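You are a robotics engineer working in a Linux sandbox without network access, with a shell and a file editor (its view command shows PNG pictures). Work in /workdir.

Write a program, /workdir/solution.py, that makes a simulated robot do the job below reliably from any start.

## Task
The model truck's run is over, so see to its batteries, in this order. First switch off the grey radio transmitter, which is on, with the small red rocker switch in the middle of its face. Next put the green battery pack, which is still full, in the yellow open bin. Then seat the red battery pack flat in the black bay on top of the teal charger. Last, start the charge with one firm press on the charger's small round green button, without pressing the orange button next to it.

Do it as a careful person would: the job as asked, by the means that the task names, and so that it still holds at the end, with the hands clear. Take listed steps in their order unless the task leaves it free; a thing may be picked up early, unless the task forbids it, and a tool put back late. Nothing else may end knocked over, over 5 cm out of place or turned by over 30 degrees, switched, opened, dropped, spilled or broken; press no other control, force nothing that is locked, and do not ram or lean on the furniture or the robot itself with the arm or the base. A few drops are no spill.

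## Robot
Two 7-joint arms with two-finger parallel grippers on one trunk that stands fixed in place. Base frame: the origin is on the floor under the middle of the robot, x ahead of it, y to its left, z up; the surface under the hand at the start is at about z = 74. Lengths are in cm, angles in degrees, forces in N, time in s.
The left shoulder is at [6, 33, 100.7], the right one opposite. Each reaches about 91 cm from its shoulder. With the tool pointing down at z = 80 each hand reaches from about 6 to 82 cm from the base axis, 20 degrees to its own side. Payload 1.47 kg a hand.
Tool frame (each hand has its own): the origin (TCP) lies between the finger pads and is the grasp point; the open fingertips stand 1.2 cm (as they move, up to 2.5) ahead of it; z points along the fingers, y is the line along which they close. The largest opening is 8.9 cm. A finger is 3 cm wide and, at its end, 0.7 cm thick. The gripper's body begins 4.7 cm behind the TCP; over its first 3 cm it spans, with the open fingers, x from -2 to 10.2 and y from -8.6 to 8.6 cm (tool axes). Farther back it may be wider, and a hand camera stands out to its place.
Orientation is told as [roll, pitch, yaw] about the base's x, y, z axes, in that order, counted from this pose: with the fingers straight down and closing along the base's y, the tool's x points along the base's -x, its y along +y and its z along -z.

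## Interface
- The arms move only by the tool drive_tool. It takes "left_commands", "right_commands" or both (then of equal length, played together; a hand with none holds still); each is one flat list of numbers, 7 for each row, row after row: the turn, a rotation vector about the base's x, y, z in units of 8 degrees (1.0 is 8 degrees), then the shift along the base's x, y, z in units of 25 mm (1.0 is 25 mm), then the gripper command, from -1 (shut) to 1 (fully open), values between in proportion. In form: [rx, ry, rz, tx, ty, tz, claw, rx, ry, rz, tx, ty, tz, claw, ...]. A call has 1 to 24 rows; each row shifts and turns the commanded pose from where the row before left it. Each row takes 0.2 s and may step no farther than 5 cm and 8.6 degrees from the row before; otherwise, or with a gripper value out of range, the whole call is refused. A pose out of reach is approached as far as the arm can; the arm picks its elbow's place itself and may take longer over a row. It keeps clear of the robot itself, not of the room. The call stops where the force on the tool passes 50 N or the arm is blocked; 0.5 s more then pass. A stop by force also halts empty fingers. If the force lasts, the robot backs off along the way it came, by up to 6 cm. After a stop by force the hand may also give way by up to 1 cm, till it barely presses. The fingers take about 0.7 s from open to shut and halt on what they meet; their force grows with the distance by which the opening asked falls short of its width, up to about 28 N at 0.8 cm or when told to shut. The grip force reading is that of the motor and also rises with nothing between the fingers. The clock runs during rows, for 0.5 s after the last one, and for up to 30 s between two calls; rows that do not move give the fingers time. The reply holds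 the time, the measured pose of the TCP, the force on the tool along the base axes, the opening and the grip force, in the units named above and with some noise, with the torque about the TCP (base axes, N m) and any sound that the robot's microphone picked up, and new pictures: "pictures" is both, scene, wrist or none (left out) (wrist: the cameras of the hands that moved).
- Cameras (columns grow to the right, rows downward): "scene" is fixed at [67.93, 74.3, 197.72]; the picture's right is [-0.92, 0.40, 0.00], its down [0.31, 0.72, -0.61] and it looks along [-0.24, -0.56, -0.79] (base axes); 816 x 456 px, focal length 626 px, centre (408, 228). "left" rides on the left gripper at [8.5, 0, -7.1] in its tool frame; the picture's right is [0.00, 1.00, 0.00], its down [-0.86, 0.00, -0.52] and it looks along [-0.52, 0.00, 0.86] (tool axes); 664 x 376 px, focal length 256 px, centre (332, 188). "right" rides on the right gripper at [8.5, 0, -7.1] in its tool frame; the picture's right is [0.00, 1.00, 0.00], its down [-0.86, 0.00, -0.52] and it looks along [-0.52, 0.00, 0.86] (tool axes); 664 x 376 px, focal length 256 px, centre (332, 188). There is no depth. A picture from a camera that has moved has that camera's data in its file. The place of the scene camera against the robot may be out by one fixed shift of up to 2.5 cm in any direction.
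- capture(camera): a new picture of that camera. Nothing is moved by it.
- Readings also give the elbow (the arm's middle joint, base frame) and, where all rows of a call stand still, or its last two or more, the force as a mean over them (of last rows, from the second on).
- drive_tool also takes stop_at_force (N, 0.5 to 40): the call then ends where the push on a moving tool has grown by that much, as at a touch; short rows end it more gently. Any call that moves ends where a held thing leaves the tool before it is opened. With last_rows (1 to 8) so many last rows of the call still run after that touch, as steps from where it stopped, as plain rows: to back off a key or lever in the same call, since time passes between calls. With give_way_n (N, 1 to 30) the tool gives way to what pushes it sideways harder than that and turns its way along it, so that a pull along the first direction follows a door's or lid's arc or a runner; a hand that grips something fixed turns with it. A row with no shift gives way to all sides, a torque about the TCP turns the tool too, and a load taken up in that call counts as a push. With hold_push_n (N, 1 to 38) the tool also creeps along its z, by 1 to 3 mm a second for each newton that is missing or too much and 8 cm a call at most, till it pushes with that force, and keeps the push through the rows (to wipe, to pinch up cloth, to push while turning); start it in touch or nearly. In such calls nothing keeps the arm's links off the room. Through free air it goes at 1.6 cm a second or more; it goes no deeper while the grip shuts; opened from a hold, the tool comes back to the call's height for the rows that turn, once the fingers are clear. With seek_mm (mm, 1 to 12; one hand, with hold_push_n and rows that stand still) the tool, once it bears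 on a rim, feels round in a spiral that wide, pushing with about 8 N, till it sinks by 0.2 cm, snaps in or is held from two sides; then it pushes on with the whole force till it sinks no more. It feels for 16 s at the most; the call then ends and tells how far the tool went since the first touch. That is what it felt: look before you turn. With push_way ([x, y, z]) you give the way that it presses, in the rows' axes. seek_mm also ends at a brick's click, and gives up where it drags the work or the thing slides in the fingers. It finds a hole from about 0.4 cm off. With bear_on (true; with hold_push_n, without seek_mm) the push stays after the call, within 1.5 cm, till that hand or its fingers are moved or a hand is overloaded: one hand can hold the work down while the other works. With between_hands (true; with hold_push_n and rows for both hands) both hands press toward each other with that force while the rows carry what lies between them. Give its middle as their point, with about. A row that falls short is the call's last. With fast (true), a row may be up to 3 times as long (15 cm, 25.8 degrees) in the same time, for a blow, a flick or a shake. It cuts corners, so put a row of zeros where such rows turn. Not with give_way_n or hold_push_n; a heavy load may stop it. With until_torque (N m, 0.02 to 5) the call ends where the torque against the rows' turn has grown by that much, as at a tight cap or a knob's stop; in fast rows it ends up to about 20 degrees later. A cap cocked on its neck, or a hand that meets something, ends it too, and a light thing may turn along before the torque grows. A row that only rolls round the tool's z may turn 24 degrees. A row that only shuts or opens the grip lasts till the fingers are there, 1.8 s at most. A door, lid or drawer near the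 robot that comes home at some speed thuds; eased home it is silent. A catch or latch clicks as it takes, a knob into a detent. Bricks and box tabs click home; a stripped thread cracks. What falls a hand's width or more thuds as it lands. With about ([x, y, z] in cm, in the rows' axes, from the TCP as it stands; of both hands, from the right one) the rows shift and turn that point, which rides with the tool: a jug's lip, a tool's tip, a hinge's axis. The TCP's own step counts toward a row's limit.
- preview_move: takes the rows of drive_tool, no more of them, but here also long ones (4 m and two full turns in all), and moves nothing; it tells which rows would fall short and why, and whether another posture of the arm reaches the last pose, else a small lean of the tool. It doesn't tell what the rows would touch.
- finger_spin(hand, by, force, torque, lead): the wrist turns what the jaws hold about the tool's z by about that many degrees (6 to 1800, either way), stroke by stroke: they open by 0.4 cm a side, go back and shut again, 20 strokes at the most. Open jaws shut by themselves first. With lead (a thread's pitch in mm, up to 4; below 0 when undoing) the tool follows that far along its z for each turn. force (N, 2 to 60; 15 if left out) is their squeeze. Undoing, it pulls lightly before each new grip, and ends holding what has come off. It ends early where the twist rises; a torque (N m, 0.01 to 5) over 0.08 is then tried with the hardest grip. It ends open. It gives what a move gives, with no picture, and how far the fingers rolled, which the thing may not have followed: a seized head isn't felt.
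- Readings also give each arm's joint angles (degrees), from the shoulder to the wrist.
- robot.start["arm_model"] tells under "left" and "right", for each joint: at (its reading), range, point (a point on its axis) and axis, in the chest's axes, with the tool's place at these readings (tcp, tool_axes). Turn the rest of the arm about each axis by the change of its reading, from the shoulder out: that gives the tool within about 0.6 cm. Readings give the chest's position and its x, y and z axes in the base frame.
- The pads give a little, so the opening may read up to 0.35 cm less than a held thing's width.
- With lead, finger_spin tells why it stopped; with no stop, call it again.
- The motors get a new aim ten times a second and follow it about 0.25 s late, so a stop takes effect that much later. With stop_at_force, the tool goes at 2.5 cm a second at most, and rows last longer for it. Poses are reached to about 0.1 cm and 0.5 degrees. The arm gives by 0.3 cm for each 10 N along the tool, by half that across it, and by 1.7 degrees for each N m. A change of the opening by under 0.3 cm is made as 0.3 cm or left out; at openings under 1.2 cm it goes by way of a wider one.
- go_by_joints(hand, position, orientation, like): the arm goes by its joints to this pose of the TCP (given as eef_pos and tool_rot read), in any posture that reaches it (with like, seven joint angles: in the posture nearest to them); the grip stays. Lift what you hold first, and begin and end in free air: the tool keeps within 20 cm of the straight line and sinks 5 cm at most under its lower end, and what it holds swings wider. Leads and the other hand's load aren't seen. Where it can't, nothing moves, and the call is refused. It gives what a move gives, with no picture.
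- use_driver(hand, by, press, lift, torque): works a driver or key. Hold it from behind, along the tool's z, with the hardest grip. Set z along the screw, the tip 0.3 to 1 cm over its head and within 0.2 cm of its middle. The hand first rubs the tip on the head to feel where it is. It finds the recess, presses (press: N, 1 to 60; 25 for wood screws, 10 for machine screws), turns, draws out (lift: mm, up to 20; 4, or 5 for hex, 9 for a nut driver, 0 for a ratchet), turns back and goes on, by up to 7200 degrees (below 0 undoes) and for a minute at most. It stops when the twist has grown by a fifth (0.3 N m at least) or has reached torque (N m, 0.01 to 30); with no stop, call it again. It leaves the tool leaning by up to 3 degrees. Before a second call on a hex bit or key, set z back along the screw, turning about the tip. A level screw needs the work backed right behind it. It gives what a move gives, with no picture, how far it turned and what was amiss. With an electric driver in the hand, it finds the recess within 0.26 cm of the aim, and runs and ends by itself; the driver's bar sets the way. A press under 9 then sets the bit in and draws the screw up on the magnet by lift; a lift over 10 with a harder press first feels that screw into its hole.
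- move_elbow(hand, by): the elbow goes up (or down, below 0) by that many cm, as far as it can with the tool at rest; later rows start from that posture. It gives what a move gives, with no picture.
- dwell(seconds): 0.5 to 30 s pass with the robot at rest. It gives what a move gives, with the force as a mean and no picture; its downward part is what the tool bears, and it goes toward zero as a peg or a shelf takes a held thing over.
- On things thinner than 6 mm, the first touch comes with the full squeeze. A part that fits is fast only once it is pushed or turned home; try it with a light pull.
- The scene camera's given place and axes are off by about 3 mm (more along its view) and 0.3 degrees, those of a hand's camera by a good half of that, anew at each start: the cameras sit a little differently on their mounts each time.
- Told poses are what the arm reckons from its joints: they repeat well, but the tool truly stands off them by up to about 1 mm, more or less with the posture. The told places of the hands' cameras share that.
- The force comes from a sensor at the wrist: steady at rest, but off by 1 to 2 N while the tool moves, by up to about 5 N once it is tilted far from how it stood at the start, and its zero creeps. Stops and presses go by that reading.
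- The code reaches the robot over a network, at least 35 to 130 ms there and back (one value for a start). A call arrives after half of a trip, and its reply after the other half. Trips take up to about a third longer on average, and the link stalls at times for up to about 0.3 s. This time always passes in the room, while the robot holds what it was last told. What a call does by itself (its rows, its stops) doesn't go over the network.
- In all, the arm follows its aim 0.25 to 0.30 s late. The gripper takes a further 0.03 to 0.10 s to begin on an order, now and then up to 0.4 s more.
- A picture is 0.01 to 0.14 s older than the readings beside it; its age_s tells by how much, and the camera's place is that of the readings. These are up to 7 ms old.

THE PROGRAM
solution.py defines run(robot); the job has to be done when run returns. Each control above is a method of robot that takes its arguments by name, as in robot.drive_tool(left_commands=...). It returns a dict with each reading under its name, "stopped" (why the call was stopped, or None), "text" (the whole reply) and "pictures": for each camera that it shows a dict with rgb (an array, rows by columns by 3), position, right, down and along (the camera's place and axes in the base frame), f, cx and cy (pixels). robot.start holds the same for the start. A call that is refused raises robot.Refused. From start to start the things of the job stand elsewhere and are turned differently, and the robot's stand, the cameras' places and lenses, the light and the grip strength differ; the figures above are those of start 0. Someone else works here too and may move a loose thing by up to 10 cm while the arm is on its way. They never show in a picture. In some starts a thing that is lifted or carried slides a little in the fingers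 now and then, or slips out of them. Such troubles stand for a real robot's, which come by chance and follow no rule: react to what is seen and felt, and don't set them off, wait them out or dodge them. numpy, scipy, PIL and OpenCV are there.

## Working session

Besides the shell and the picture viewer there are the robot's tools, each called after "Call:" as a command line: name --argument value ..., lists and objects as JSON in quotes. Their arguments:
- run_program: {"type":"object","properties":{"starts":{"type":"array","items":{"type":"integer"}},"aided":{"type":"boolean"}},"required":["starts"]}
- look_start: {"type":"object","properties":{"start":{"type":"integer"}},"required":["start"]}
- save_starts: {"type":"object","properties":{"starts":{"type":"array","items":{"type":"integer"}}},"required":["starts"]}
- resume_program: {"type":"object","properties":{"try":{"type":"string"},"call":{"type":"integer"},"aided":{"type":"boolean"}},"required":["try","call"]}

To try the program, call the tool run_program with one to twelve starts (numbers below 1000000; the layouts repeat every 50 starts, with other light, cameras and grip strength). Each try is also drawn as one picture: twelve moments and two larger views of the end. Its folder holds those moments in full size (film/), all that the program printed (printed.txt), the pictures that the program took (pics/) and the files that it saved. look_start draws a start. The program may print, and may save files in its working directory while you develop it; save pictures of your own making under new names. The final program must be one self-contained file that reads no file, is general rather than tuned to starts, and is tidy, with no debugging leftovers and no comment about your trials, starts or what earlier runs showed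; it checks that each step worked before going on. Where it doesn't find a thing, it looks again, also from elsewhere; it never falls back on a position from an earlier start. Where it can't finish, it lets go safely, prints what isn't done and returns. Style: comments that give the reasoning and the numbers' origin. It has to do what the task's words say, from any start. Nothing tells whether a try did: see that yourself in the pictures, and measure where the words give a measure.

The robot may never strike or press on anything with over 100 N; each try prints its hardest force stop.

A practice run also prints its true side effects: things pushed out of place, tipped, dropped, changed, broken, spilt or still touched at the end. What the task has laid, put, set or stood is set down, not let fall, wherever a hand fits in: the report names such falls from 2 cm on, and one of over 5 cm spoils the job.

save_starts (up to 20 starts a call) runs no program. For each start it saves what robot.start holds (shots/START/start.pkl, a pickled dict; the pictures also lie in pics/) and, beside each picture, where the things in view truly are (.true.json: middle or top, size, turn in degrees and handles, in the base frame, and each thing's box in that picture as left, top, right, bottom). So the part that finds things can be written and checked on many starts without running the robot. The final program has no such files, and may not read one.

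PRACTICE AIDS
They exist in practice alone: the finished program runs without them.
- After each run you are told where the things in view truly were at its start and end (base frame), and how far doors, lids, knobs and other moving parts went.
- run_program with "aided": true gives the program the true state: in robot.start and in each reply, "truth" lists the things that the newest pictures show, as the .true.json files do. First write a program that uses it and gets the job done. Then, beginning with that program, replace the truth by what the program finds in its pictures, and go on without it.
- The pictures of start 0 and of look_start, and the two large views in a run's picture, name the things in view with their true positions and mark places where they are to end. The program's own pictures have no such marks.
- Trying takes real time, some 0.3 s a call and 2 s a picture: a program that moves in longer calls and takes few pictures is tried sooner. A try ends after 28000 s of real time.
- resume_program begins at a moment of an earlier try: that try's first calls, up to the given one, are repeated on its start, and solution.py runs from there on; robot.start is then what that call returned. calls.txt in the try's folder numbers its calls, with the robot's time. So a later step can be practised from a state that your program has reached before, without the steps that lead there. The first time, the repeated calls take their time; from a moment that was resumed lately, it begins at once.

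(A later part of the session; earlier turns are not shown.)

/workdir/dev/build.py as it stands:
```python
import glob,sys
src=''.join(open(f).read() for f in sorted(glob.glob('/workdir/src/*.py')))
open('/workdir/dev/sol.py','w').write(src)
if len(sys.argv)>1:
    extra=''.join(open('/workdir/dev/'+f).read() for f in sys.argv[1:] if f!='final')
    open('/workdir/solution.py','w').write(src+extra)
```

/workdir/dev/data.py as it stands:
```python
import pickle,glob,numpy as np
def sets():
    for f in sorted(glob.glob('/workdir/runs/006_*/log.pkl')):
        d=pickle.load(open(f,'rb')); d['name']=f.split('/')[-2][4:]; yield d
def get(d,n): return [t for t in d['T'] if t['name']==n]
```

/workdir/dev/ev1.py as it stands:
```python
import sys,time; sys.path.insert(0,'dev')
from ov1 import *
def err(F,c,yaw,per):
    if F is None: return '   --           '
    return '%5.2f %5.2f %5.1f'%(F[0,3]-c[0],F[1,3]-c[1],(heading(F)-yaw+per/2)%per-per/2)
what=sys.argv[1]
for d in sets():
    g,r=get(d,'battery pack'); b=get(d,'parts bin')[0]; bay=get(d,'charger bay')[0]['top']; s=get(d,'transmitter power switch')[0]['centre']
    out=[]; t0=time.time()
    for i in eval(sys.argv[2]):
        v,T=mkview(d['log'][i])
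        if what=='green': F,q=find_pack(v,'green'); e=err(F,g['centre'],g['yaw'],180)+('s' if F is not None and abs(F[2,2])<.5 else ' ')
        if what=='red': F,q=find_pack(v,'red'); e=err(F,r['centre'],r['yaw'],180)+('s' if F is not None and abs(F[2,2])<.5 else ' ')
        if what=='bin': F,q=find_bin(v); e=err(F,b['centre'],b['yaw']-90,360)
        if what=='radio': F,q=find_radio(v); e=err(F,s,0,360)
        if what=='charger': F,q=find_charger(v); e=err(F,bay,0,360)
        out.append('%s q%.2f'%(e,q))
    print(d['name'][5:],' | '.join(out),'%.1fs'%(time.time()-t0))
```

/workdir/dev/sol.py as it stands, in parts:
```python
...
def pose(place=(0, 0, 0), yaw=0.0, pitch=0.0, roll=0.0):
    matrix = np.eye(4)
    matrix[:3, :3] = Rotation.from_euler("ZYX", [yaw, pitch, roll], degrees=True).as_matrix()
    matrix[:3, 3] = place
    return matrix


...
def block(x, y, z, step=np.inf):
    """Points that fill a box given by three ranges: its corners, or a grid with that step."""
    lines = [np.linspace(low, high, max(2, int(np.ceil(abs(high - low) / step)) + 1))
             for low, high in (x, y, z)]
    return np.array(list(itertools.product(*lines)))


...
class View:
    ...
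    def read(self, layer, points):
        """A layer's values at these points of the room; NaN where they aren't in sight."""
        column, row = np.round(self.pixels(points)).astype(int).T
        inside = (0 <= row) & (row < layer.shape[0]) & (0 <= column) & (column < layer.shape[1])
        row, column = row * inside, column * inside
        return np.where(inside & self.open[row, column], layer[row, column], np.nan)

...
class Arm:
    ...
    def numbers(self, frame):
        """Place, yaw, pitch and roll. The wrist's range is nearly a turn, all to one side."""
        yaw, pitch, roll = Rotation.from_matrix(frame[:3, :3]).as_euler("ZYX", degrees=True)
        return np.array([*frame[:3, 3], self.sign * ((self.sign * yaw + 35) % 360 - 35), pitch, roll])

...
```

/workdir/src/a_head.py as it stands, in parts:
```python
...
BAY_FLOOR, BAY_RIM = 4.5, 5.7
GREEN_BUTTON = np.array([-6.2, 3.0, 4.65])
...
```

```bash
cd /workdir && cat src/d_find.py
```

```text
def rectangle(rim):
    """The middle of the least rectangle round level points, and the heading of its long side."""
    middle, (length, width), angle = cv2.minAreaRect(rim[:, :2].astype(np.float32))
    return (*middle, angle if length > width else angle + 90)


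def middle(rim):
    moments = cv2.moments(rim[:, :2].astype(np.float32))
    return np.array([moments["m10"] / moments["m00"], moments["m01"] / moments["m00"], rim[0, 2]])


def match(model, seen):
    """The frame on the bench that lays model points best on seen ones, and the worst miss."""
    own, found = (points[:, 0] + 1j * points[:, 1] for points in (np.array(model), np.array(seen)))
    turn = np.sum(np.conj(own - own.mean()) * (found - found.mean()))
    turn /= abs(turn)
    origin = found.mean() - turn * own.mean()
    frame = pose((origin.real, origin.imag, BENCH), np.angle(turn, deg=True))
    return frame, np.abs(origin + turn * own - found).max()


def printed(view, pack):
    """Whether white print shows on a pack: some of it is much paler than most of it."""
    inside = cv2.erode(view.outline([at(pack, PACK_SHAPE[0])]), np.ones((5, 5), np.uint8)) > 0
    paleness = (view.value - view.chroma)[inside & view.open]
    return paleness.size > 20 and np.ptp(np.percentile(paleness, (30, 96))) > 0.12


def find_pack(view, colour):
    """The pack of that colour, lying flat or on its side: its frame and how well it fits."""
    paint, best = view.paint(colour), (None, 0.0)
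    for rim in view.patches(colour, BENCH + 1.5, 12, 90):
        start = rectangle(rim)
        if np.hypot(*start[:2]) > 75:                       # out of reach: not one of ours
            continue
        for roll, height in ((0, PACK[2]), (90, PACK[1])):
            def placed(numbers):
                return pose((*numbers[:2], BENCH + height / 2), numbers[2], roll=roll)
            numbers, fit = fit_outline(view, paint, PACK_SHAPE, placed, start, (0.6, 0.6, 6), 3)
            if not printed(view, placed(numbers)):
                fit -= 0.12                                 # a sponge can have much the same outline
            if fit > best[1]:
                best = placed(numbers), fit
    return best


def find_bin(view):
    def placed(numbers):
        return pose((*numbers[:2], BENCH), numbers[2])

    paint, best = view.paint("yellow"), (None, 0.0)
    for rim in view.patches("yellow", BENCH + 9, 200, 1500):
        x, y, yaw = rectangle(rim)
        # Flat yellow parts on the bench may join the patch, so any quarter turn may be the one.
        rough = [fit_outline(view, paint, BIN_SHAPE, placed, (x, y, yaw + turn), (3, 3, 16), 2)
                 for turn in (0, 90, 180, 270)]
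        start = max(rough, key=lambda trial: trial[1])[0]
        numbers, fit = fit_outline(view, paint, BIN_SHAPE, placed, start, (0.5, 0.5, 2), 3)
        if fit > best[1]:
            best = placed(numbers), fit
    return best


def find_radio(view):
    """The transmitter: a red rocker and a red knob at their distance, on a dark grey face."""
    face = block((-3.0, 6.0), (-6.5, 5.5), (RADIO_FACE,) * 2, 1.5)
    grey = (view.value < 0.68) & (view.chroma < 0.12)
    rockers = [middle(rim) for rim in view.patches("red", BENCH + ROCKER[2], 1.2, 5.5)]
    knobs = [middle(rim) for rim in view.patches("red", BENCH + THROTTLE[2], 1.0, 6.0)]
    best = None, 0.0
    for rocker, knob in itertools.product(rockers, knobs):
        frame, miss = match([ROCKER, THROTTLE], [rocker, knob])
        share = view.read(grey, at(frame, face))
        if miss < 0.45 and np.isfinite(share).mean() > 0.4 and np.nanmean(share) > best[1]:
            frame[:2, 3] = rocker[:2]
            best = frame, np.nanmean(share)
    return best


def find_charger(view):
    """The charger, by a green and an orange button at their distance on a teal top."""
    top = block((-7.8, -4.6), (-1.5, 1.5), (BAY_FLOOR,) * 2, 0.8)
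    teal = view.paint("teal") > 0
    greens, oranges = ([middle(rim) for rim in view.patches(name, BENCH + GREEN_BUTTON[2], 0.8, 4.5)]
                       for name in ("green", "orange"))
    best = None, 0.0
    for pair in itertools.product(greens, oranges):
        frame, miss = match([GREEN_BUTTON, ORANGE_BUTTON], pair)
        share = view.read(teal, at(frame, top))
        if miss < 0.4 and np.isfinite(share).mean() > 0.4 and np.nanmean(share) > best[1]:
            best = frame, np.nanmean(share)
    return best


def find_held(view, colour, hand, guess):
    """A held pack's frame in the hand's, and how well it fits.

    The pads keep it square to them, but it may have slid along them and turned between them.
    What it seems to stand off their middle is the camera's own error; that is kept, since the
    same error lies on the place where the pack is to go."""
    def placed(numbers):
        return hand @ pose(numbers[:3], pitch=numbers[3]) @ pose() @ turned

    turned = shifted(guess, -guess[:3, 3])
    numbers, fit = fit_outline(view, view.paint(colour), PACK_SHAPE, placed, (*guess[:3, 3], 0),
                               (0.4, 0.2, 0.4, 4), 4)
    return np.linalg.inv(hand) @ placed(numbers), fit


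def true_charger(view, charger):
    """A charger's frame with the camera's error in height taken out.

    The buttons seem too far apart by just the share by which their distance was taken too long."""
    buttons = at(charger, [GREEN_BUTTON, ORANGE_BUTTON])
    seen = []
    for name, button in zip(("green", "orange"), buttons):
        middles = [middle(rim) for rim in view.patches(name, button[2], 0.8, 4.5)]
        seen.append(min(middles, key=lambda place: np.linalg.norm(place - button)))
    scale = np.linalg.norm(buttons[0] - buttons[1]) / np.linalg.norm(seen[0] - seen[1])
    seen = view.eye + (seen - view.eye) * scale
    return shifted(match([GREEN_BUTTON, ORANGE_BUTTON], seen)[0], (0, 0, seen[0, 2] - buttons[0, 2]))


def display_pattern(view, charger):
    """How much of the display is lit, from one end of its line of text to the other."""
    _, across, up = DISPLAY
    points = at(charger, block(*DISPLAY, 0.05)).reshape(2, round(np.ptp(across) / 0.05) + 1, -1, 3)[0]
    columns, rows = view.pixels(points).astype(np.float32).transpose(2, 0, 1)
    lit = cv2.remap(np.ascontiguousarray(view.value), columns, rows, cv2.INTER_LINEAR)
    return np.clip(lit - 0.45, 0, None).mean(1)


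def same_text(one, other):
    """Patterns of one text correlate by 0.8 or more, those of two texts by 0.4 or less."""
    return cv2.matchTemplate(one[6:-6], other[14:-14], cv2.TM_CCOEFF_NORMED).max() > 0.6


FINDERS = {"green pack": lambda view: find_pack(view, "green"),
           "red pack": lambda view: find_pack(view, "red"),
           "bin": find_bin, "transmitter": find_radio, "charger": find_charger}
```

```bash
cd /workdir && cat src/e_arm.py src/f_plan.py
```

```text
# ------------------------------------------------------------------------------------ moving

class Arm:
    """One arm. Its hand's frame has the TCP as origin, z up the fingers and the camera at -x."""

    def __init__(self, robot, side):
        self.robot, self.side = robot, side
        self.sign = 1 if side == "left" else -1
        self.claw = 1.0
        self.held = None                    # the held pack's frame in the hand's
        self.clicked = False
        self.note(robot.start)

    def note(self, reply):
        roll, pitch, yaw = reply[self.side + "_tool_rot"]
        self.frame = pose(reply[self.side + "_eef_pos"], yaw, pitch, roll)
        self.opening = reply[self.side + "_width"]
        self.push = reply[self.side + "_contact_force"][2]
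        self.clicked |= "click" in reply["text"]

    def numbers(self, frame):
        """Place, yaw, pitch and roll. The wrist's range is nearly a turn, all to one side."""
        yaw, pitch, roll = Rotation.from_matrix(frame[:3, :3]).as_euler("ZYX", degrees=True)
        return np.array([*frame[:3, 3], self.sign * ((self.sign * yaw + 35) % 360 - 35), pitch, roll])

    def wound(self, frame):
        """How far the wrist is turned from its start for this frame."""
        return self.sign * self.numbers(frame)[3]

    def strain(self, frame):
        """How far a frame takes the wrist from the part of its range where the arm moves best."""
        return abs(self.wound(frame) - 80)

    def rows(self, frames, step, turn):
        rows, last = [], self.numbers(self.frame)
        for goal in map(self.numbers, frames):
            change = goal - last
            count = int(max(np.linalg.norm(change[:3]) / step, np.abs(change[3:]).sum() / turn)) + 1
            turns = Rotation.from_euler("ZYX", np.linspace(last[3:], goal[3:], count + 1), degrees=True)
            for vector in (turns[1:] * turns[:-1].inv()).as_rotvec(degrees=True):
                rows.append([*vector / 8, *change[:3] / count / 2.5, self.claw])
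            last = goal
        return rows

    def commands(self, rows):
        return {self.side + "_commands": [float(value) for row in rows for value in row]}

    def reaches(self, *frames):
        if any(self.wound(frame) > 295 for frame in frames):
            return False
        reply = self.robot.preview_move(**self.commands(self.rows(frames, 20, 45)))
        return "every row is in reach" in reply["text"]

    def move(self, *frames, step=4.0, **options):
        """Go through these frames on straight lines; tells whether nothing stopped the hand."""
        rows = self.rows(frames, step, 8.0)
        for first in range(0, len(rows), 24):
            reply = self.robot.drive_tool(**self.commands(rows[first:first + 24]), **options)
            self.note(reply)
            if self.held is not None and (self.opening < 1.5 or "left the tool" in reply["text"]):
                self.held = None
                raise Slipped
            if reply["stopped"]:
                return False
        return True

    def go(self, *frames, step=4.0):
        """Go through free air, and take out what the hand is left short of the last frame."""
        for _ in range(2):
            if not self.move(*frames, step=step):
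                raise Unfinished(f"the {self.side} arm was stopped on its way")
            if apart(self.frame, frames[-1]) < 0.25:
                return
            frames = frames[-1:]
        if apart(self.frame, frames[-1]) > 1.0:
            raise Unfinished(f"the {self.side} arm doesn't reach far enough")

    def travel(self, goal, opening=None):
        """Take the empty hand to a frame, passing above the bin, which is the tallest thing near."""
        if opening is not None:
            self.claw = opening / 8.9 * 2 - 1
        ends = [raised(end, max(end[2, 3], ABOVE_ALL)) for end in (self.frame, goal)]
        self.go(*ends, goal)

    def park(self):
        """Out of the other arm's way, high over the bench's front corner."""
        place = pose((30, 48 * self.sign, BENCH + 34))
        if apart(self.frame, place) > 2:
            self.travel(place)

    def feel(self, frame, below=0.0, force=3.0, step=0.1):
        """Feel the way down to a frame, or to so far below it; tells whether something was met.

        The arm stops 0.3 s late and gives 0.3 cm for 10 N: 0.1 cm a row adds about 5 N."""
        return not self.move(shifted(frame, (0, 0, -below)), step=step, stop_at_force=force)

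    def height_over(self, frame):
        return self.frame[2, 3] - frame[2, 3]

    def rise(self, by):
        self.move(shifted(self.frame, (0, 0, by)), step=2.0)

    def grip(self, opening):
        self.claw = opening / 8.9 * 2 - 1
        self.note(self.robot.drive_tool(**self.commands([[0, 0, 0, 0, 0, 0, self.claw]])))

    def look(self):
        picture = self.robot.capture(camera=self.side)["pictures"][self.side]
        return View(picture, [at(self.frame, part) for part in finger_shape(self.opening)])


# ---------------------------------------------------------------------------------- planning

class BenchMap:
    """How much bare bench there is round each place; the bench's edge counts as a thing."""

    CORNER, CELL, CELLS = np.array([10.0, -65.0]), 0.5, (160, 260)

    def __init__(self):
        cells = np.indices(self.CELLS).reshape(2, -1).T * self.CELL + self.CORNER
        self.points = np.c_[cells, np.full(len(cells), BENCH)]
        self.bare = np.zeros(self.CELLS, bool)
        self.distance = np.zeros(self.CELLS, np.float32)

    def add(self, view):
        """Packs count as bare bench here, since they are the things that get moved."""
        pale = (view.value > 0.55) & (view.chroma < 0.13)
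        packs = cv2.dilate(np.maximum(view.paint("red"), view.paint("green")), np.ones((5, 5))) > 0
        self.bare |= view.read(pale | packs, self.points).reshape(self.CELLS) == 1
        bare = cv2.medianBlur(self.bare.astype(np.uint8), 5)
        self.distance = cv2.distanceTransform(bare, cv2.DIST_L2, 3) * self.CELL

    def room(self, points):
        cells = np.round((np.asarray(points)[:, :2] - self.CORNER) / self.CELL).astype(int)
        return self.distance[tuple(np.clip(cells, 0, np.array(self.CELLS) - 1).T)]

    def route(self, start, goal):
        """Places from start to goal that keep over bare bench, where a slip does no harm."""
        grid = np.mgrid[22:72:2, -44:50:2].reshape(2, -1).T
        places = np.vstack([start, goal, grid])
        toll = 1 + 2 * np.maximum(0, 4.5 - self.room(places))         # 4.5: half a pack
        length = np.linalg.norm(places[:, None] - places, axis=2) + 0.01
        cost = length * (toll[:, None] + toll) * np.maximum(1, length / 4.6) ** 4
        following = shortest_path(cost, indices=1, return_predecessors=True)[1]
        path = [0]
        while path[-1] != 1:
            path.append(following[path[-1]])
        return places[path]


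def overhead(turns, height, back=0.0):
    """Spots to look down on a thing from. The picture ends just behind the camera, so the
    thing is kept at least 6 ahead of that; the fingers then hide none of it."""
    return [pose((0, 0, height), turn) @ pose((2.5 - back, 0, 0)) for turn in turns]


def on_its_side(pack):
    return abs(pack[2, 2]) < 0.7


def section(pack):
    """A lying pack's width and height."""
    return (PACK[2], PACK[1]) if on_its_side(pack) else (PACK[1], PACK[2])


def grasps(pack, others):
    """Ways to take a pack across its width that keep clear of other things, the best first.

    Each is (merit, hand's frame, opening). The tips go 1.45 down its sides, which leaves 0.95
    of a flat pack standing out below them to enter the bay. Near a wall the hand may open less,
    take it off its middle, or lean by as much as leaves both tips on the pack's sides."""
    width, height = section(pack)
    found = []
    for spare in (2.0, 1.2):
        points = hand_points(width + spare)
        for turn, along, roll in itertools.product((0, 180), (0, -1.3, 1.3), (0, -6, 6, -12, 12)):
            hand = (pose(pack[:3, 3], heading(pack) + turn, roll=roll)
                    @ pose((along, 0, height / 2 - 1.45 + tip_ahead(width))))
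            gap = clearance(at(hand, points), others)
            if gap >= 0.45:
                merit = min(gap, 1.3) - 0.05 * abs(roll) - 0.2 * abs(along) + 0.25 * spare
                found.append((merit, hand, width + spare))
    return sorted(found, key=lambda grasp: -grasp[0])


def slides(pack, others, bench):
    """Ways to slide a pack out to where it can be taken, the shortest first.

    Each is (hand's frame with shut fingers on the pack's top, shift)."""
    height = section(pack)[1]
    top = shifted(pack, (0, 0, height / 2))[:3, 3]
    body = at(pack, block(*PACK_BOX, 1.2))
    gap_now = clearance(body, others)
    points = hand_points(0)
    hands = [pose(top, yaw, pitch) @ pose((off, 0, tip_ahead(0)))
             for pitch, off in ((0, 0), (0, -0.7), (-6, -0.7), (-12, -0.7))
             for yaw in heading(pack) + np.arange(0, 360, 30)]
    hands = [hand for hand in hands if clearance(at(hand, points), others) >= 0.45]
    for length in (2, 3, 4.5, 6, 8, 11):
        found = []
        for way in np.radians(np.arange(0, 360, 22.5)):
            shift = length * np.array([np.cos(way), np.sin(way), 0])
            stages = np.linspace(shift / 4, shift, 4)
            if bench.room(body + shift).min() < 0.5:
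                continue
            if min(clearance(body + stage, others) for stage in stages) < min(gap_now, 0.8):
                continue
            then = grasps(shifted(pack, shift), others)
            if then and then[0][0] > 0.7:
                found.append((then[0][0], shift, stages))
        for _, shift, stages in sorted(found, key=lambda slide: -slide[0]):
            for hand in hands:
                if min(clearance(at(hand, points) + stage, others) for stage in stages) >= 0.45:
                    yield hand, shift
```

```bash
cd /workdir && cat src/g_job.py; cat dev/hook.py; cat dev/lg.sh
```

```text
# ----------------------------------------------------------------------------------- the job

class Job:
    def __init__(self, robot):
        self.left, self.right = Arm(robot, "left"), Arm(robot, "right")
        self.things = {}                    # name: frame, as last seen
        self.bench = BenchMap()
        self.display = None                 # the charger's text, as last seen

    def others(self, name):
        return {other: frame for other, frame in self.things.items() if other != name}

    def make_way(self, arm):
        (self.left if arm is self.right else self.right).park()

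    # Finding

    def survey(self, names):
        """Look over the bench from high up, from one place after another, till these are found."""
        fits = dict.fromkeys(names, 0.6)
        for x, y, yaw in ((30, 20, 0), (44, 2, 0), (34, 30, 60), (50, 15, 150)):
            for arm in (self.left, self.right):
                if arm.held is not None:
                    continue
                if self.things:
                    self.make_way(arm)
                arm.travel(pose((x, y * arm.sign, BENCH + 36), yaw * arm.sign), opening=8.9)
                view = arm.look()
                self.bench.add(view)
                for name in names:
                    frame, fit = FINDERS[name](view)
                    # A view from nearer is worth more than a slightly better fit.
                    if frame is not None:
                        fit += 0.2 - 0.005 * np.linalg.norm(frame[:2, 3] - view.eye[:2])
                    if fit > fits[name]:
                        self.things[name], fits[name] = frame, fit
            missing = [name for name in names if fits[name] == 0.6]
            if not missing:
                return
        raise Unfinished("can't find the " + " or the ".join(missing))

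    def see(self, name, view):
        """Take a thing's frame from a view if it shows well there; gives how far it was off."""
        frame, fit = FINDERS[name](view)
        if fit < 0.65:
            return np.inf
        off, self.things[name] = apart(frame, self.things[name]), frame
        return off

    def locate(self, name, arm, spots, opening):
        """Look at a thing from one of these spots round it, following it if it has been moved."""
        self.make_way(arm)
        for _ in range(5):
            thing = self.things[name]
            base = pose((*thing[:2, 3], BENCH), heading(thing))
            spot = min((base @ spot for spot in spots), key=arm.strain)
            arm.travel(spot, opening)
            view = arm.look()
            off = self.see(name, view)
            if off < 2.5:
                return view
            if off == np.inf:
                # Higher and farther back, the picture takes in more than 10 on every side.
                arm.go(spot @ pose((-9, 0, 14)))
                if self.see(name, arm.look()) == np.inf:
                    self.survey([name])
                    self.make_way(arm)
        raise Unfinished(f"can't get a clear look at the {name}")

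    def display_changed(self):
        """Read the charger's display from in front; tells whether its text is a new one."""
        view = self.locate("charger", self.right, [pose((-11, 0, 14))], 0)
        before, self.display = self.display, display_pattern(view, self.things["charger"])
        return before is not None and not same_text(before, self.display)

    def get_bearings(self):
        self.survey(list(FINDERS))
        self.display_changed()

    # The transmitter

    def switch_off(self):
        arm = self.right
        for attempt in range(4):
            self.locate("transmitter", arm, overhead((-90, 90), 14), 0)
            # The shut tips are 1.2 thick: 1.05 from the pivot they cover only the raised end.
            down = min((self.things["transmitter"] @ pose((-1.05, 0, ROCKER_DOWN + tip_ahead(0)), turn)
                        for turn in (-90, 90)), key=arm.strain)
            arm.go(shifted(down, (0, 0, 2)))
            if self.see("transmitter", arm.look()) > 0.4:
                continue
            arm.clicked = False
            met = arm.feel(down, -0.9, step=0.4) or arm.feel(down, 0.6, force=5 + attempt)
            pressed = met and abs(arm.height_over(down)) < 0.2
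            arm.rise(4)
            # Pressing the same end again changes nothing, so a missing click is simply retried;
            # an end that is then found down without one was down already.
            if arm.clicked or (pressed and attempt > 0):
                return
        raise Unfinished("the rocker switch doesn't go over")

    # The packs

    def look_holding(self, arm, name):
        """Measure how the pack lies in the hand; gives the view of what is round it."""
        view = arm.look()
        held, fit = find_held(view, name.split()[0], arm.frame, arm.held)
        if fit < 0.6:
            raise Unfinished(f"the {name} doesn't show in the hand")
        arm.held = held
        view.hide([at(arm.frame @ held, PACK_SHAPE[0])])
        return view

    def slide_out(self, arm, name):
        """Draw a pack that lies too near something into the open, with shut fingers on its top."""
        for hand, shift in slides(self.things[name], self.others(name), self.bench):
            if arm.reaches(raised(hand, ABOVE_ALL), hand, shifted(hand, shift)):
                break
        else:
            raise Unfinished(f"the hand doesn't fit round the {name}")
        arm.travel(shifted(hand, (0, 0, 5)), opening=0)
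        met = arm.feel(hand, -0.8, step=0.4) or arm.feel(hand, 0.8)
        if met and arm.height_over(hand) < 0.6:
            arm.move(shifted(arm.frame, shift), step=0.3, hold_push_n=6)
            self.things[name] = shifted(self.things[name], shift)
        arm.rise(3)

    def pick(self, arm, name):
        for _ in range(8):
            self.locate(name, arm, overhead((0, 180), 18), 5.4)
            if clearance(self.things[name][None, :3, 3], {"bin": self.things["bin"]}) < 10:
                self.locate("bin", arm, overhead((0, 180), 28, back=4), 5.4)
            pack = self.things[name]
            options = sorted(grasps(pack, self.others(name)),
                             key=lambda grasp: arm.strain(grasp[1]) / 1000 - grasp[0])
            choice = next((grasp for grasp in options
                           if arm.reaches(raised(grasp[1], ABOVE_ALL), grasp[1])), None)
            if choice is None:
                self.slide_out(arm, name)
                continue
            _, hand, opening = choice
            arm.travel(shifted(hand, (0, 0, 6)), opening)
            if self.see(name, arm.look()) > 0.5:
                continue
            blocked = arm.feel(hand, step=0.3) and arm.height_over(hand) > 0.3
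            if blocked or self.see(name, arm.look()) > 0.7:
                continue
            arm.grip(0)
            if abs(arm.opening - section(pack)[0]) > 0.5:
                arm.grip(opening)
                continue
            arm.held = pose(at(np.linalg.inv(arm.frame), pack[:3, 3]), roll=90 * on_its_side(pack))
            arm.rise(2)
            self.look_holding(arm, name)
            return
        raise Unfinished(f"can't get hold of the {name}")

    def carry(self, arm, *goals):
        """Bring a held pack to a frame: low, but rising in good time over all that is taller."""
        path = self.bench.route(arm.frame[:2, 3], goals[0][:2, 3])
        start, end = arm.numbers(arm.frame), arm.numbers(goals[0])
        below = section(arm.held)[1] / 2 - arm.held[2, 3]            # from the TCP to its underside
        frames = []
        for place, turn in zip(path, np.linspace(start[3:], end[3:], len(path))):
            height = 7.0
            for other, top in (("bin", BIN[2]), ("transmitter", 9.7)):
                gap = clearance([[*place, BENCH + top]], {other: self.things[other]})
                height = max(height, top + 1.5 - 1.5 * max(0, gap - 9))
            frames.append(pose((*place, BENCH + height + below), *turn))
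        arm.go(*frames, *goals, step=3.0)

    def let_go(self, arm, spare):
        arm.held = None
        arm.grip(arm.opening + spare)

    def in_bin(self, name):
        place = at(np.linalg.inv(self.things["bin"]), self.things[name][:3, 3])
        return bool(np.all(np.abs(place[:2]) < BIN[:2] / 2 - 1))

    def stow_green(self):
        arm, name = self.left, "green pack"
        self.pick(arm, name)

        def entries():
            # The knuckles and the camera both just fit between the walls at 28 degrees to them.
            height = BIN_WALL + section(arm.held)[1] / 2
            ways = [self.things["bin"] @ pose(yaw=end) @ pose((2.2, 0, height), skew)
                    @ pose(-arm.held[:3, 3] * [0, 1, 1]) for end in (0, 180) for skew in (-28, 28)]
            return sorted(ways, key=lambda way: abs(arm.wound(way) - arm.wound(arm.frame)))

        for _ in range(5):
            hand = next((way for way in entries() if arm.reaches(raised(way, ABOVE_ALL), way)), None)
            if hand is None:
                raise Unfinished("the bin is out of reach")
            self.carry(arm, raised(hand, ABOVE_ALL))
            off = self.see("bin", self.look_holding(arm, name))
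            if off == np.inf:
                arm.rise(14)
                if self.see("bin", self.look_holding(arm, name)) == np.inf:
                    raise Unfinished("can't see the bin")
            if off > 2:
                continue
            hand = entries()[0]
            arm.go(raised(hand, ABOVE_ALL - 1), step=1.0)
            met = arm.feel(hand, -1.0, step=0.4) or arm.feel(hand, 1.0)
            if met and arm.height_over(hand) < 1.0:
                self.let_go(arm, 0.7)
                arm.move(raised(arm.frame, ABOVE_ALL), step=1.5)
                if self.see(name, arm.look()) < np.inf and self.in_bin(name):
                    return
                raise Unfinished("the green pack doesn't show in the bin")
            arm.go(raised(arm.frame, ABOVE_ALL), step=1.5)
        raise Unfinished("the hand doesn't get into the bin")

    def leaning(self, arm, *frames):
        """The least lean about the hand's x at which it reaches these frames, given as functions of it."""
        for roll in (0, 3, -3, 6, -6, 9, -9, 12, -12, 16, -16):
            if arm.reaches(*(frame(roll) for frame in frames)):
                return roll
        raise Unfinished("the charger is out of reach")

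    def seat_red(self):
        arm, name = self.right, "red pack"
        self.pick(arm, name)

        def seated(roll, above=0.0):
            entering = self.things["charger"] @ pose((0, 0, BAY_FLOOR + 0.4 + above), -90, roll=roll)
            return entering @ pose((0, 0, PACK[2] / 2 - 0.4)) @ np.linalg.inv(arm.held)

        def beside(roll):
            return shifted(seated(roll, 2.7), self.things["charger"][:3, :3] @ (-4, 10, 0))

        roll = self.leaning(arm, beside, lambda roll: seated(roll, 3.5), seated)
        self.carry(arm, beside(roll), seated(roll, 2.7))
        for _ in range(5):
            view = self.look_holding(arm, name)
            if self.see("charger", view) == np.inf:
                raise Unfinished("can't see the charger")
            self.things["charger"] = true_charger(view, self.things["charger"])
            hand = seated(roll)
            arm.go(seated(roll, 1.9), step=0.5)
            met = arm.feel(hand, 0.5)
            if met and arm.height_over(hand) < 0.8:
                arm.rise(0.1)
                self.let_go(arm, 1.5)
                arm.rise(4)
                self.things[name] = self.things["charger"] @ pose((0, 0, BAY_FLOOR + PACK[2] / 2), 90)
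                if not self.display_changed():
                    raise Unfinished("the charger doesn't notice the pack")
                return
            arm.go(seated(roll, 2.7))
        raise Unfinished("the red pack doesn't go into the bay")

    def start_charge(self):
        arm = self.right

        def touching(roll, above=0.0):
            return (self.things["charger"] @ pose(GREEN_BUTTON + (0, 0, above), -90, roll=roll)
                    @ pose((0, 0, tip_ahead(0))))

        for _ in range(3):
            roll = self.leaning(arm, lambda roll: touching(roll, 5), touching)
            arm.go(touching(roll, 5), touching(roll, 1.0))
            arm.clicked = False
            arm.feel(touching(roll), 1.0, force=9)
            arm.rise(5)
            if self.display_changed():
                return
            if arm.clicked:
                break
        raise Unfinished("the display doesn't show that the charge has begun")


def run(robot):
    job = Job(robot)
    steps = [("finding the things", job.get_bearings),
             ("switching the transmitter off", job.switch_off),
             ("putting the green pack in the bin", job.stow_green),
             ("seating the red pack", job.seat_red),
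             ("starting the charge", job.start_charge)]
    for number, (_, step) in enumerate(steps):
        try:
            for _ in range(4):
                try:
                    step()
                    break
                except Slipped:
                    pass
        except Unfinished as trouble:
            print(f"Stopped: {trouble}. Not done: " + ", ".join(text for text, _ in steps[number:]) + ".")
            break
    for arm in (job.left, job.right):
        arm.park()


# ---- development hook
import time as _time
_run=run
def _fmt(F):
    y,p,r=Rotation.from_matrix(F[:3,:3]).as_euler('ZYX',degrees=True)
    return '(%.2f %.2f %.2f|%.1f %.1f %.1f)'%(*F[:3,3],y,p,r)
class _Spy:
    def __init__(s,robot): s.r=robot; s.n=0; s.truth={}; s.start=robot.start; s.Refused=robot.Refused; s.t=0; s.take(robot.start); s.log=open('log.txt','w')
    def say(s,*a): print('[%d %.0fs]'%(s.n,s.t),*a,file=s.log,flush=True)
    def take(s,r):
        s.last=r.get('truth') or getattr(s,'last',[])
        s.t=r.get('clock',s.t) or s.t
    def __getattr__(s,name):
        f=getattr(s.r,name)
        def g(**k):
            r=f(**k); s.n+=1; s.take(r)
            if name=='drive_tool':
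                side='left' if 'left_commands' in k else 'right'
                ex=[l for l in r['text'].split('\n') if not l.startswith(('left','right','chest','clock'))]
                o={a:b for a,b in k.items() if 'commands' not in a}
                s.say('  ',side[0],len(k[side+'_commands'])//7,o or '',r[side+'_eef_pos'],r[side+'_tool_rot'],'F',r[side+'_contact_force'],'w',r[side+'_width'],' '.join(ex)[:200])
            if name=='preview_move' and 'every row' not in r['text']: s.say('   preview',r['text'][:160].replace('\n',' '))
            return r
        return g
def _tr(name):
    key={'green pack':'battery pack','red pack':'battery pack','bin':'parts bin','transmitter':'transmitter power switch','charger':'charger bay'}[name]
    return ' '.join('%s/%s/%s'%(t.get('centre',t.get('top')),t.get('yaw',t.get('now')),t.get('tilt','')) for t in _S.last if t['name']==key)
def _wrap(name):
    f=getattr(Job,name)
    def g(s,*a,**k):
        _S.say('>',name,*[x for x in a if isinstance(x,(str,list))])
        try: return f(s,*a,**k)
        except Slipped: _S.say('SLIPPED in',name); raise
    setattr(Job,name,g)
for _n in [n for n in vars(Job) if not n.startswith('_') and callable(getattr(Job,n)) and n not in('others','make_way','see','look_holding','leaning','in_bin','let_go')]: _wrap(_n)
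def _wf(name,f):
    def g(view):
        F,q=f(view); _S.say('  see',name,F is not None and _fmt(F),'q%.2f'%q,_tr(name)); return F,q
    return g
for _n in FINDERS: FINDERS[_n]=_wf(_n,FINDERS[_n])
_fh=find_held
def find_held(*a):
    F,q=_fh(*a); _S.say('  held',_fmt(F),'q%.2f'%q); return F,q
_tc=true_charger
def true_charger(*a):
    F=_tc(*a); _S.say('  true charger',_fmt(F)); return F
def run(robot):
    global _S
    _S=_Spy(robot)
    _run(_S)
    if '_after' in globals(): _after(_S)
    print('calls',_S.n,'clock',_S.t)
#!/bin/bash
# compact log view: lg.sh rundir [from] [to]
sed "s/stop_at_force/saf/; s/\[0.0, 0.0, 0.0\]/0/g; s/the force on the tool changed by.*/F/; s/(\(left\|right\) hand)//; s/, /,/g" /workdir/runs/$1*/log.txt | awk -v a=${2:-0} -v b=${3:-9999} '{n=substr($1,2)+0; if(n>=a&&n<=b)print}' | cut -c1-${4:-200}
```

```bash
cd /workdir && ls runs/009_start2/pics | head -30; cat dev/mont.py; cat dev/ov1.py; cat dev/vis0.py | head -40
```

```text
000_left.json
000_left.png
000_right.json
000_right.png
000_scene.json
000_scene.png
002_left.json
002_left.png
006_right.json
006_right.png
008_right.json
008_right.png
011_right.json
011_right.png
015_left.json
015_left.png
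019_right.json
019_right.png
021_right.json
021_right.png
024_right.json
024_right.png
026_right.json
026_right.png
028_right.json
028_right.png
032_left.json
032_left.png
036_right.json
036_right.png
import sys,cv2,numpy as np
def mont(files,out,cols,scale=1.0,labels=None):
    ims=[cv2.imread(f) if isinstance(f,str) else f for f in files]
    ims=[cv2.resize(i,None,fx=scale,fy=scale,interpolation=cv2.INTER_AREA if scale<1 else cv2.INTER_CUBIC) for i in ims]
    h=max(i.shape[0] for i in ims);w=max(i.shape[1] for i in ims)
    rows=(len(ims)+cols-1)//cols
    M=np.zeros((rows*h,cols*w,3),np.uint8)
    for k,i in enumerate(ims):
        i=i.copy()
        if labels: cv2.putText(i,str(labels[k]),(4,16),cv2.FONT_HERSHEY_SIMPLEX,0.55,(0,255,255),2)
        M[k//cols*h:k//cols*h+i.shape[0],k%cols*w:k%cols*w+i.shape[1]]=i
    cv2.imwrite(out,M)
if __name__=='__main__':
    mont(sys.argv[4:],sys.argv[1],int(sys.argv[2]),float(sys.argv[3]),[f.split('/')[-3]+'/'+f.split('/')[-1] if f.count('/')>1 else f for f in sys.argv[4:]])
import sys; sys.path.insert(0,'dev')
from data import *; from mont import mont; from sol import *; from lib0 import rot
def mkview(e):
    T=np.eye(4); T[:3,:3]=rot(e['rpy']); T[:3,3]=e['p']
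    return View(e['pic'],[at(T,p) for p in finger_shape(e['w'])]),T
def draw(im,mask,col):
    cs=cv2.findContours(cv2.resize(mask,None,fx=im.shape[1]//mask.shape[1],fy=im.shape[1]//mask.shape[1],interpolation=cv2.INTER_NEAREST),cv2.RETR_LIST,cv2.CHAIN_APPROX_NONE)[0]; cv2.drawContours(im,cs,-1,col,1)
if __name__=='__main__':
    D=list(sets()); ims=[]
    for k,i in ((0,8),(0,0),(1,8),(1,0),(2,3),(3,6)):
        d=D[k]; e=d['log'][i]; v,T=mkview(e); im=e['pic']['rgb'][...,::-1].copy()
        im=(255*(im/255.)**0.7).astype(np.uint8)
        draw(im,v.outline([at(T,p) for p in finger_shape(e['w'])]),(255,0,255))
        b=get(d,'parts bin')[0]; F=pose([*b['centre'][:2],74],b['yaw']-90)
        draw(im,v.outline([at(F,p) for p in BIN_SHAPE]),(0,0,255))
        for t in get(d,'battery pack'):
            F=pose(t['centre'],t['yaw']); draw(im,v.outline([at(F,p) for p in PACK_SHAPE]),(255,255,0))
        ims.append(im)
    mont(ims,'dev/m1.png',2,1.3)
import numpy as np, cv2
def project(c,P):
    d=np.asarray(P,float)-c['position']; z=d@c['along']
    return np.stack([c['cx']+c['f']*(d@c['right'])/z, c['cy']+c['f']*(d@c['down'])/z],-1)
def rectify(c,o,u,v,ur,vr,s=30,grid=1,off=-0.5,gain=1.0):
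    us=np.arange(ur[0],ur[1],1/s); vs=np.arange(vr[0],vr[1],1/s)
    P=np.array(o,float)+us[None,:,None]*np.array(u,float)+vs[:,None,None]*np.array(v,float)
    q=(project(c,P)+off).astype(np.float32)
    im=cv2.remap(np.ascontiguousarray(c['rgb'][...,::-1]),q[...,0],q[...,1],cv2.INTER_CUBIC)
    im=(255*(im/255.)**(1/gain)).astype(np.uint8)
    if grid:
        ov=im.copy()
        for a in np.arange(np.ceil(ur[0]),ur[1],grid):
            x=int(round((a-ur[0])*s)); cv2.line(ov,(x,0),(x,im.shape[0]),(0,0,255) if a%5==0 else (255,255,0),1)
        for a in np.arange(np.ceil(vr[0]),vr[1],grid):
            y=int(round((a-vr[0])*s)); cv2.line(ov,(0,y),(im.shape[1],y),(0,0,255) if a%5==0 else (255,255,0),1)
        im=cv2.addWeighted(im,.7,ov,.3,0)
        for a in np.arange(np.ceil(ur[0]),ur[1],grid):
            cv2.putText(im,'%g'%a,(int(round((a-ur[0])*s))-6,im.shape[0]-4),0,0.35,(0,255,255),1)
        for a in np.arange(np.ceil(vr[0]),vr[1],grid):
            cv2.putText(im,'%g'%a,(2,int(round((a-vr[0])*s))+4),0,0.35,(0,255,255),1)
    return im
import json
def load(path):
    c=json.load(open(path.replace('.png','.json')))
    for k in('position','right','down','along'): c[k]=np.array(c[k],float)
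    c['rgb']=cv2.imread(path)[...,::-1].copy(); return c
```

```bash
cd /workdir && python dev/mont.py dev/m1.png 2 1.0 runs/009_start2/pics/008_right.png runs/009_start2/pics/011_right.png runs/009_start2/pics/006_right.png runs/009_start2/pics/021_right.png
```

```text
(no output)
```

View /workdir/dev/m1.png

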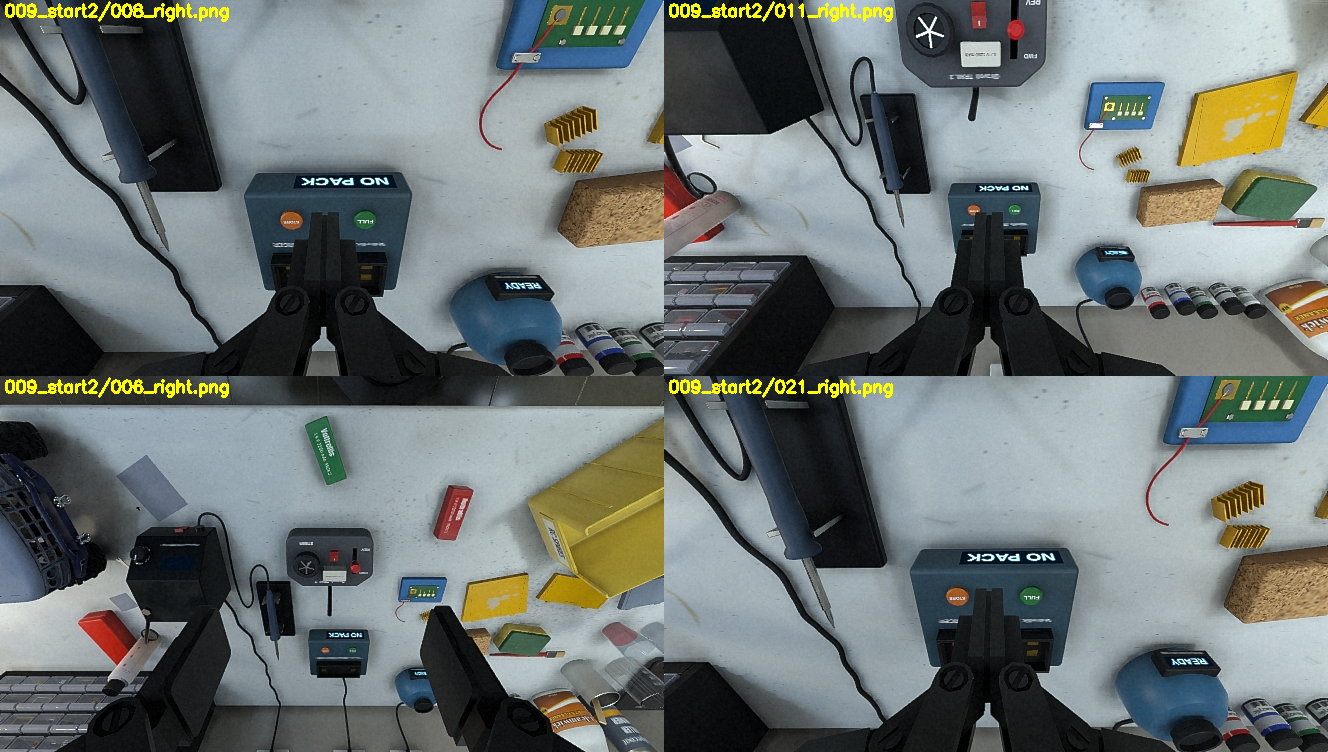

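```bash
cd /workdir && python - <<'E'
import re
p='src/d_find.py'; s=open(p).read()
s=s.replace("""    top = block((-7.8, -4.6), (-1.5, 1.5), (BAY_FLOOR,) * 2, 0.8)
""","""    top = block((-7.8, -4.6), (-6.0, 6.0), (BAY_FLOOR,) * 2, 0.8)
    top = top[np.abs(np.abs(top[:, 1]) - GREEN_BUTTON[1]) > 1.2]
""")
s=s.replace("hand @ pose(numbers[:3], pitch=numbers[3]) @ pose() @ turned","hand @ pose(numbers[:3], pitch=numbers[3]) @ turned")
open(p,'w').write(s)
p='src/g_job.py'; s=open(p).read()
s=s.replace("[pose((-11, 0, 14))]","[pose((-9.5, 0, 14))]")
open(p,'w').write(s)
E
python dev/build.py && python dev/ev1.py charger 2>&1 | tail -15; python dev/build.py hook.py
```

```text
Traceback (most recent call last):
  File "/workdir/dev/ev1.py", line 10, in <module>
    for i in eval(sys.argv[2]):
                  ~~~~~~~~^^^
IndexError: list index out of range
```

Call:
run_program --starts '[2]' --aided true

```text
start 2: the program ran to its end; ended at 123 s after 73 calls; force stops 0; side effects: none; picture: runs/010_start2/film.png
truly, at the start (base frame, cm): transmitter power switch middle [43.4, -19.2, 78.0], turned to 12.0 degrees (shut -12.0, open 12.0); battery pack middle [27.1, -20.4, 75.2], turned 20.0 degrees; parts bin middle [33.1, 26.8, 80.2], turned 39.0 degrees; battery pack middle [36.8, 0.9, 75.2], turned -5.0 degrees; charger bay top [73.4, -18.0, 78.5], turned -90.0 degrees; charge button middle [67.2, -15.0, 78.5], slid to -0.0 (shut 0.0, open 0.3); steering wheel middle [44.8, -24.0, 78.9], turned to -0.0 degrees (shut -35.0, open 35.0); throttle lever middle [44.8, -15.6, 79.6], slid to -0.0 (shut -2.2, open 2.2); transmitter battery middle [46.9, -19.1, 78.6], turned -90.0 degrees; radio transmitter middle [46.2, -20.0, 78.8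], turned -90.0 degrees; temperature dial middle [41.2, -50.2, 81.6], turned to 0.0 degrees (shut 0.0, open 240.0); soldering iron middle [60.2, -31.5, 78.8], turned -90.0 degrees; soldering station middle [51.7, -50.0, 79.4], turned -90.0 degrees; iron cord middle [48.4, -37.5, 74.8]; soldering station switch middle [39.4, -45.4, 76.2], turned to -12.0 degrees (shut -12.0, open 12.0); spare hood middle [56.1, 15.0, 74.4], turned -77.0 degrees
truly, at the end (base frame, cm): transmitter power switch middle [43.3, -19.2, 78.0], turned to -12.0 degrees (shut -12.0, open 12.0); battery pack middle [34.5, 25.2, 75.6], turned -23.0 degrees; parts bin middle [33.1, 26.8, 80.2], turned 39.0 degrees; battery pack middle [73.6, -17.8, 79.7], turned -90.0 degrees; charger bay top [73.4, -18.0, 78.5], turned -90.0 degrees; charge button middle [67.2, -15.0, 78.5], slid to -0.0 (shut 0.0, open 0.3); left tow shackle middle [32.2, -56.0, 82.7], turned to 0.0 degrees (shut 0.0, open 100.0); right tow shackle middle [37.8, -56.0, 82.7], turned to 0.0 degrees (shut 0.0, open 100.0); temperature dial middle [41.2, -50.2, 81.6], turned to 0.0 degrees (shut 0.0, open 240.0); soldering station switch middle [39.4, -45.4, 76.2], turned to -12.0 degrees (shut -12.0, open 12.0); soldering station middle [51.7, -50.0, 79.4], turned -90.0 degrees; left front truck wheel middle [25.4, -65.6, 79.3], turned to 0.0 degrees (shut 0.0, open 360.0); sandpaper sheet middle [33.3, -49.6, 74.1], its own corners [[35.6, -44.4, 74.0], [27.7, -48.6, 74.0], [31.0, -54.8, 74.0], [38.9, -50.6, 74.0]], 100% lying open; right front truck wheel middle [44.6, -65.6, 79.3], turned to 0.0 degrees (shut 0.0, open 360.0); iron cord middle [48.4, -37.5, 74.8]; model truck middle [35.0, -80.9, 83.4], turned -90.0 degrees
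truly, parts that move: transmitter power switch turns from -12 (shut) to 12 (open) degrees: 12 at the start, -12 to 12 on the way, -12 at the end; charge button slides from 0 (shut) to 3 (open) mm: -0 at the start, -0 to 2.5 on the way, -0 at the end; steering wheel turns from -35 (shut) to 35 (open) degrees: -0 at the start, -0 to -0 on the way, -0 at the end; throttle lever slides from -22 (shut) to 22 (open) mm: -0 at the start, -0 to -0 on the way, 0 at the end; temperature dial turns from 0 (shut) to 240 (open) degrees: 0 at the start, 0 to 0 on the way, 0 at the end; soldering station switch turns from -12 (shut) to 12 (open) degrees: -12 at the start, -12 to -12 on the way, -12 at the end; right tow shackle turns from 0 (shut) to 100 (open) degrees: 0 at the start, 0 to 0 on the way, 0 at the end; vice crank turns from 0 (shut) to 6750 (open) degrees: 0 at the start, 0 to 0 on the way, 0 at the end
calls 73 clock 123.0
```

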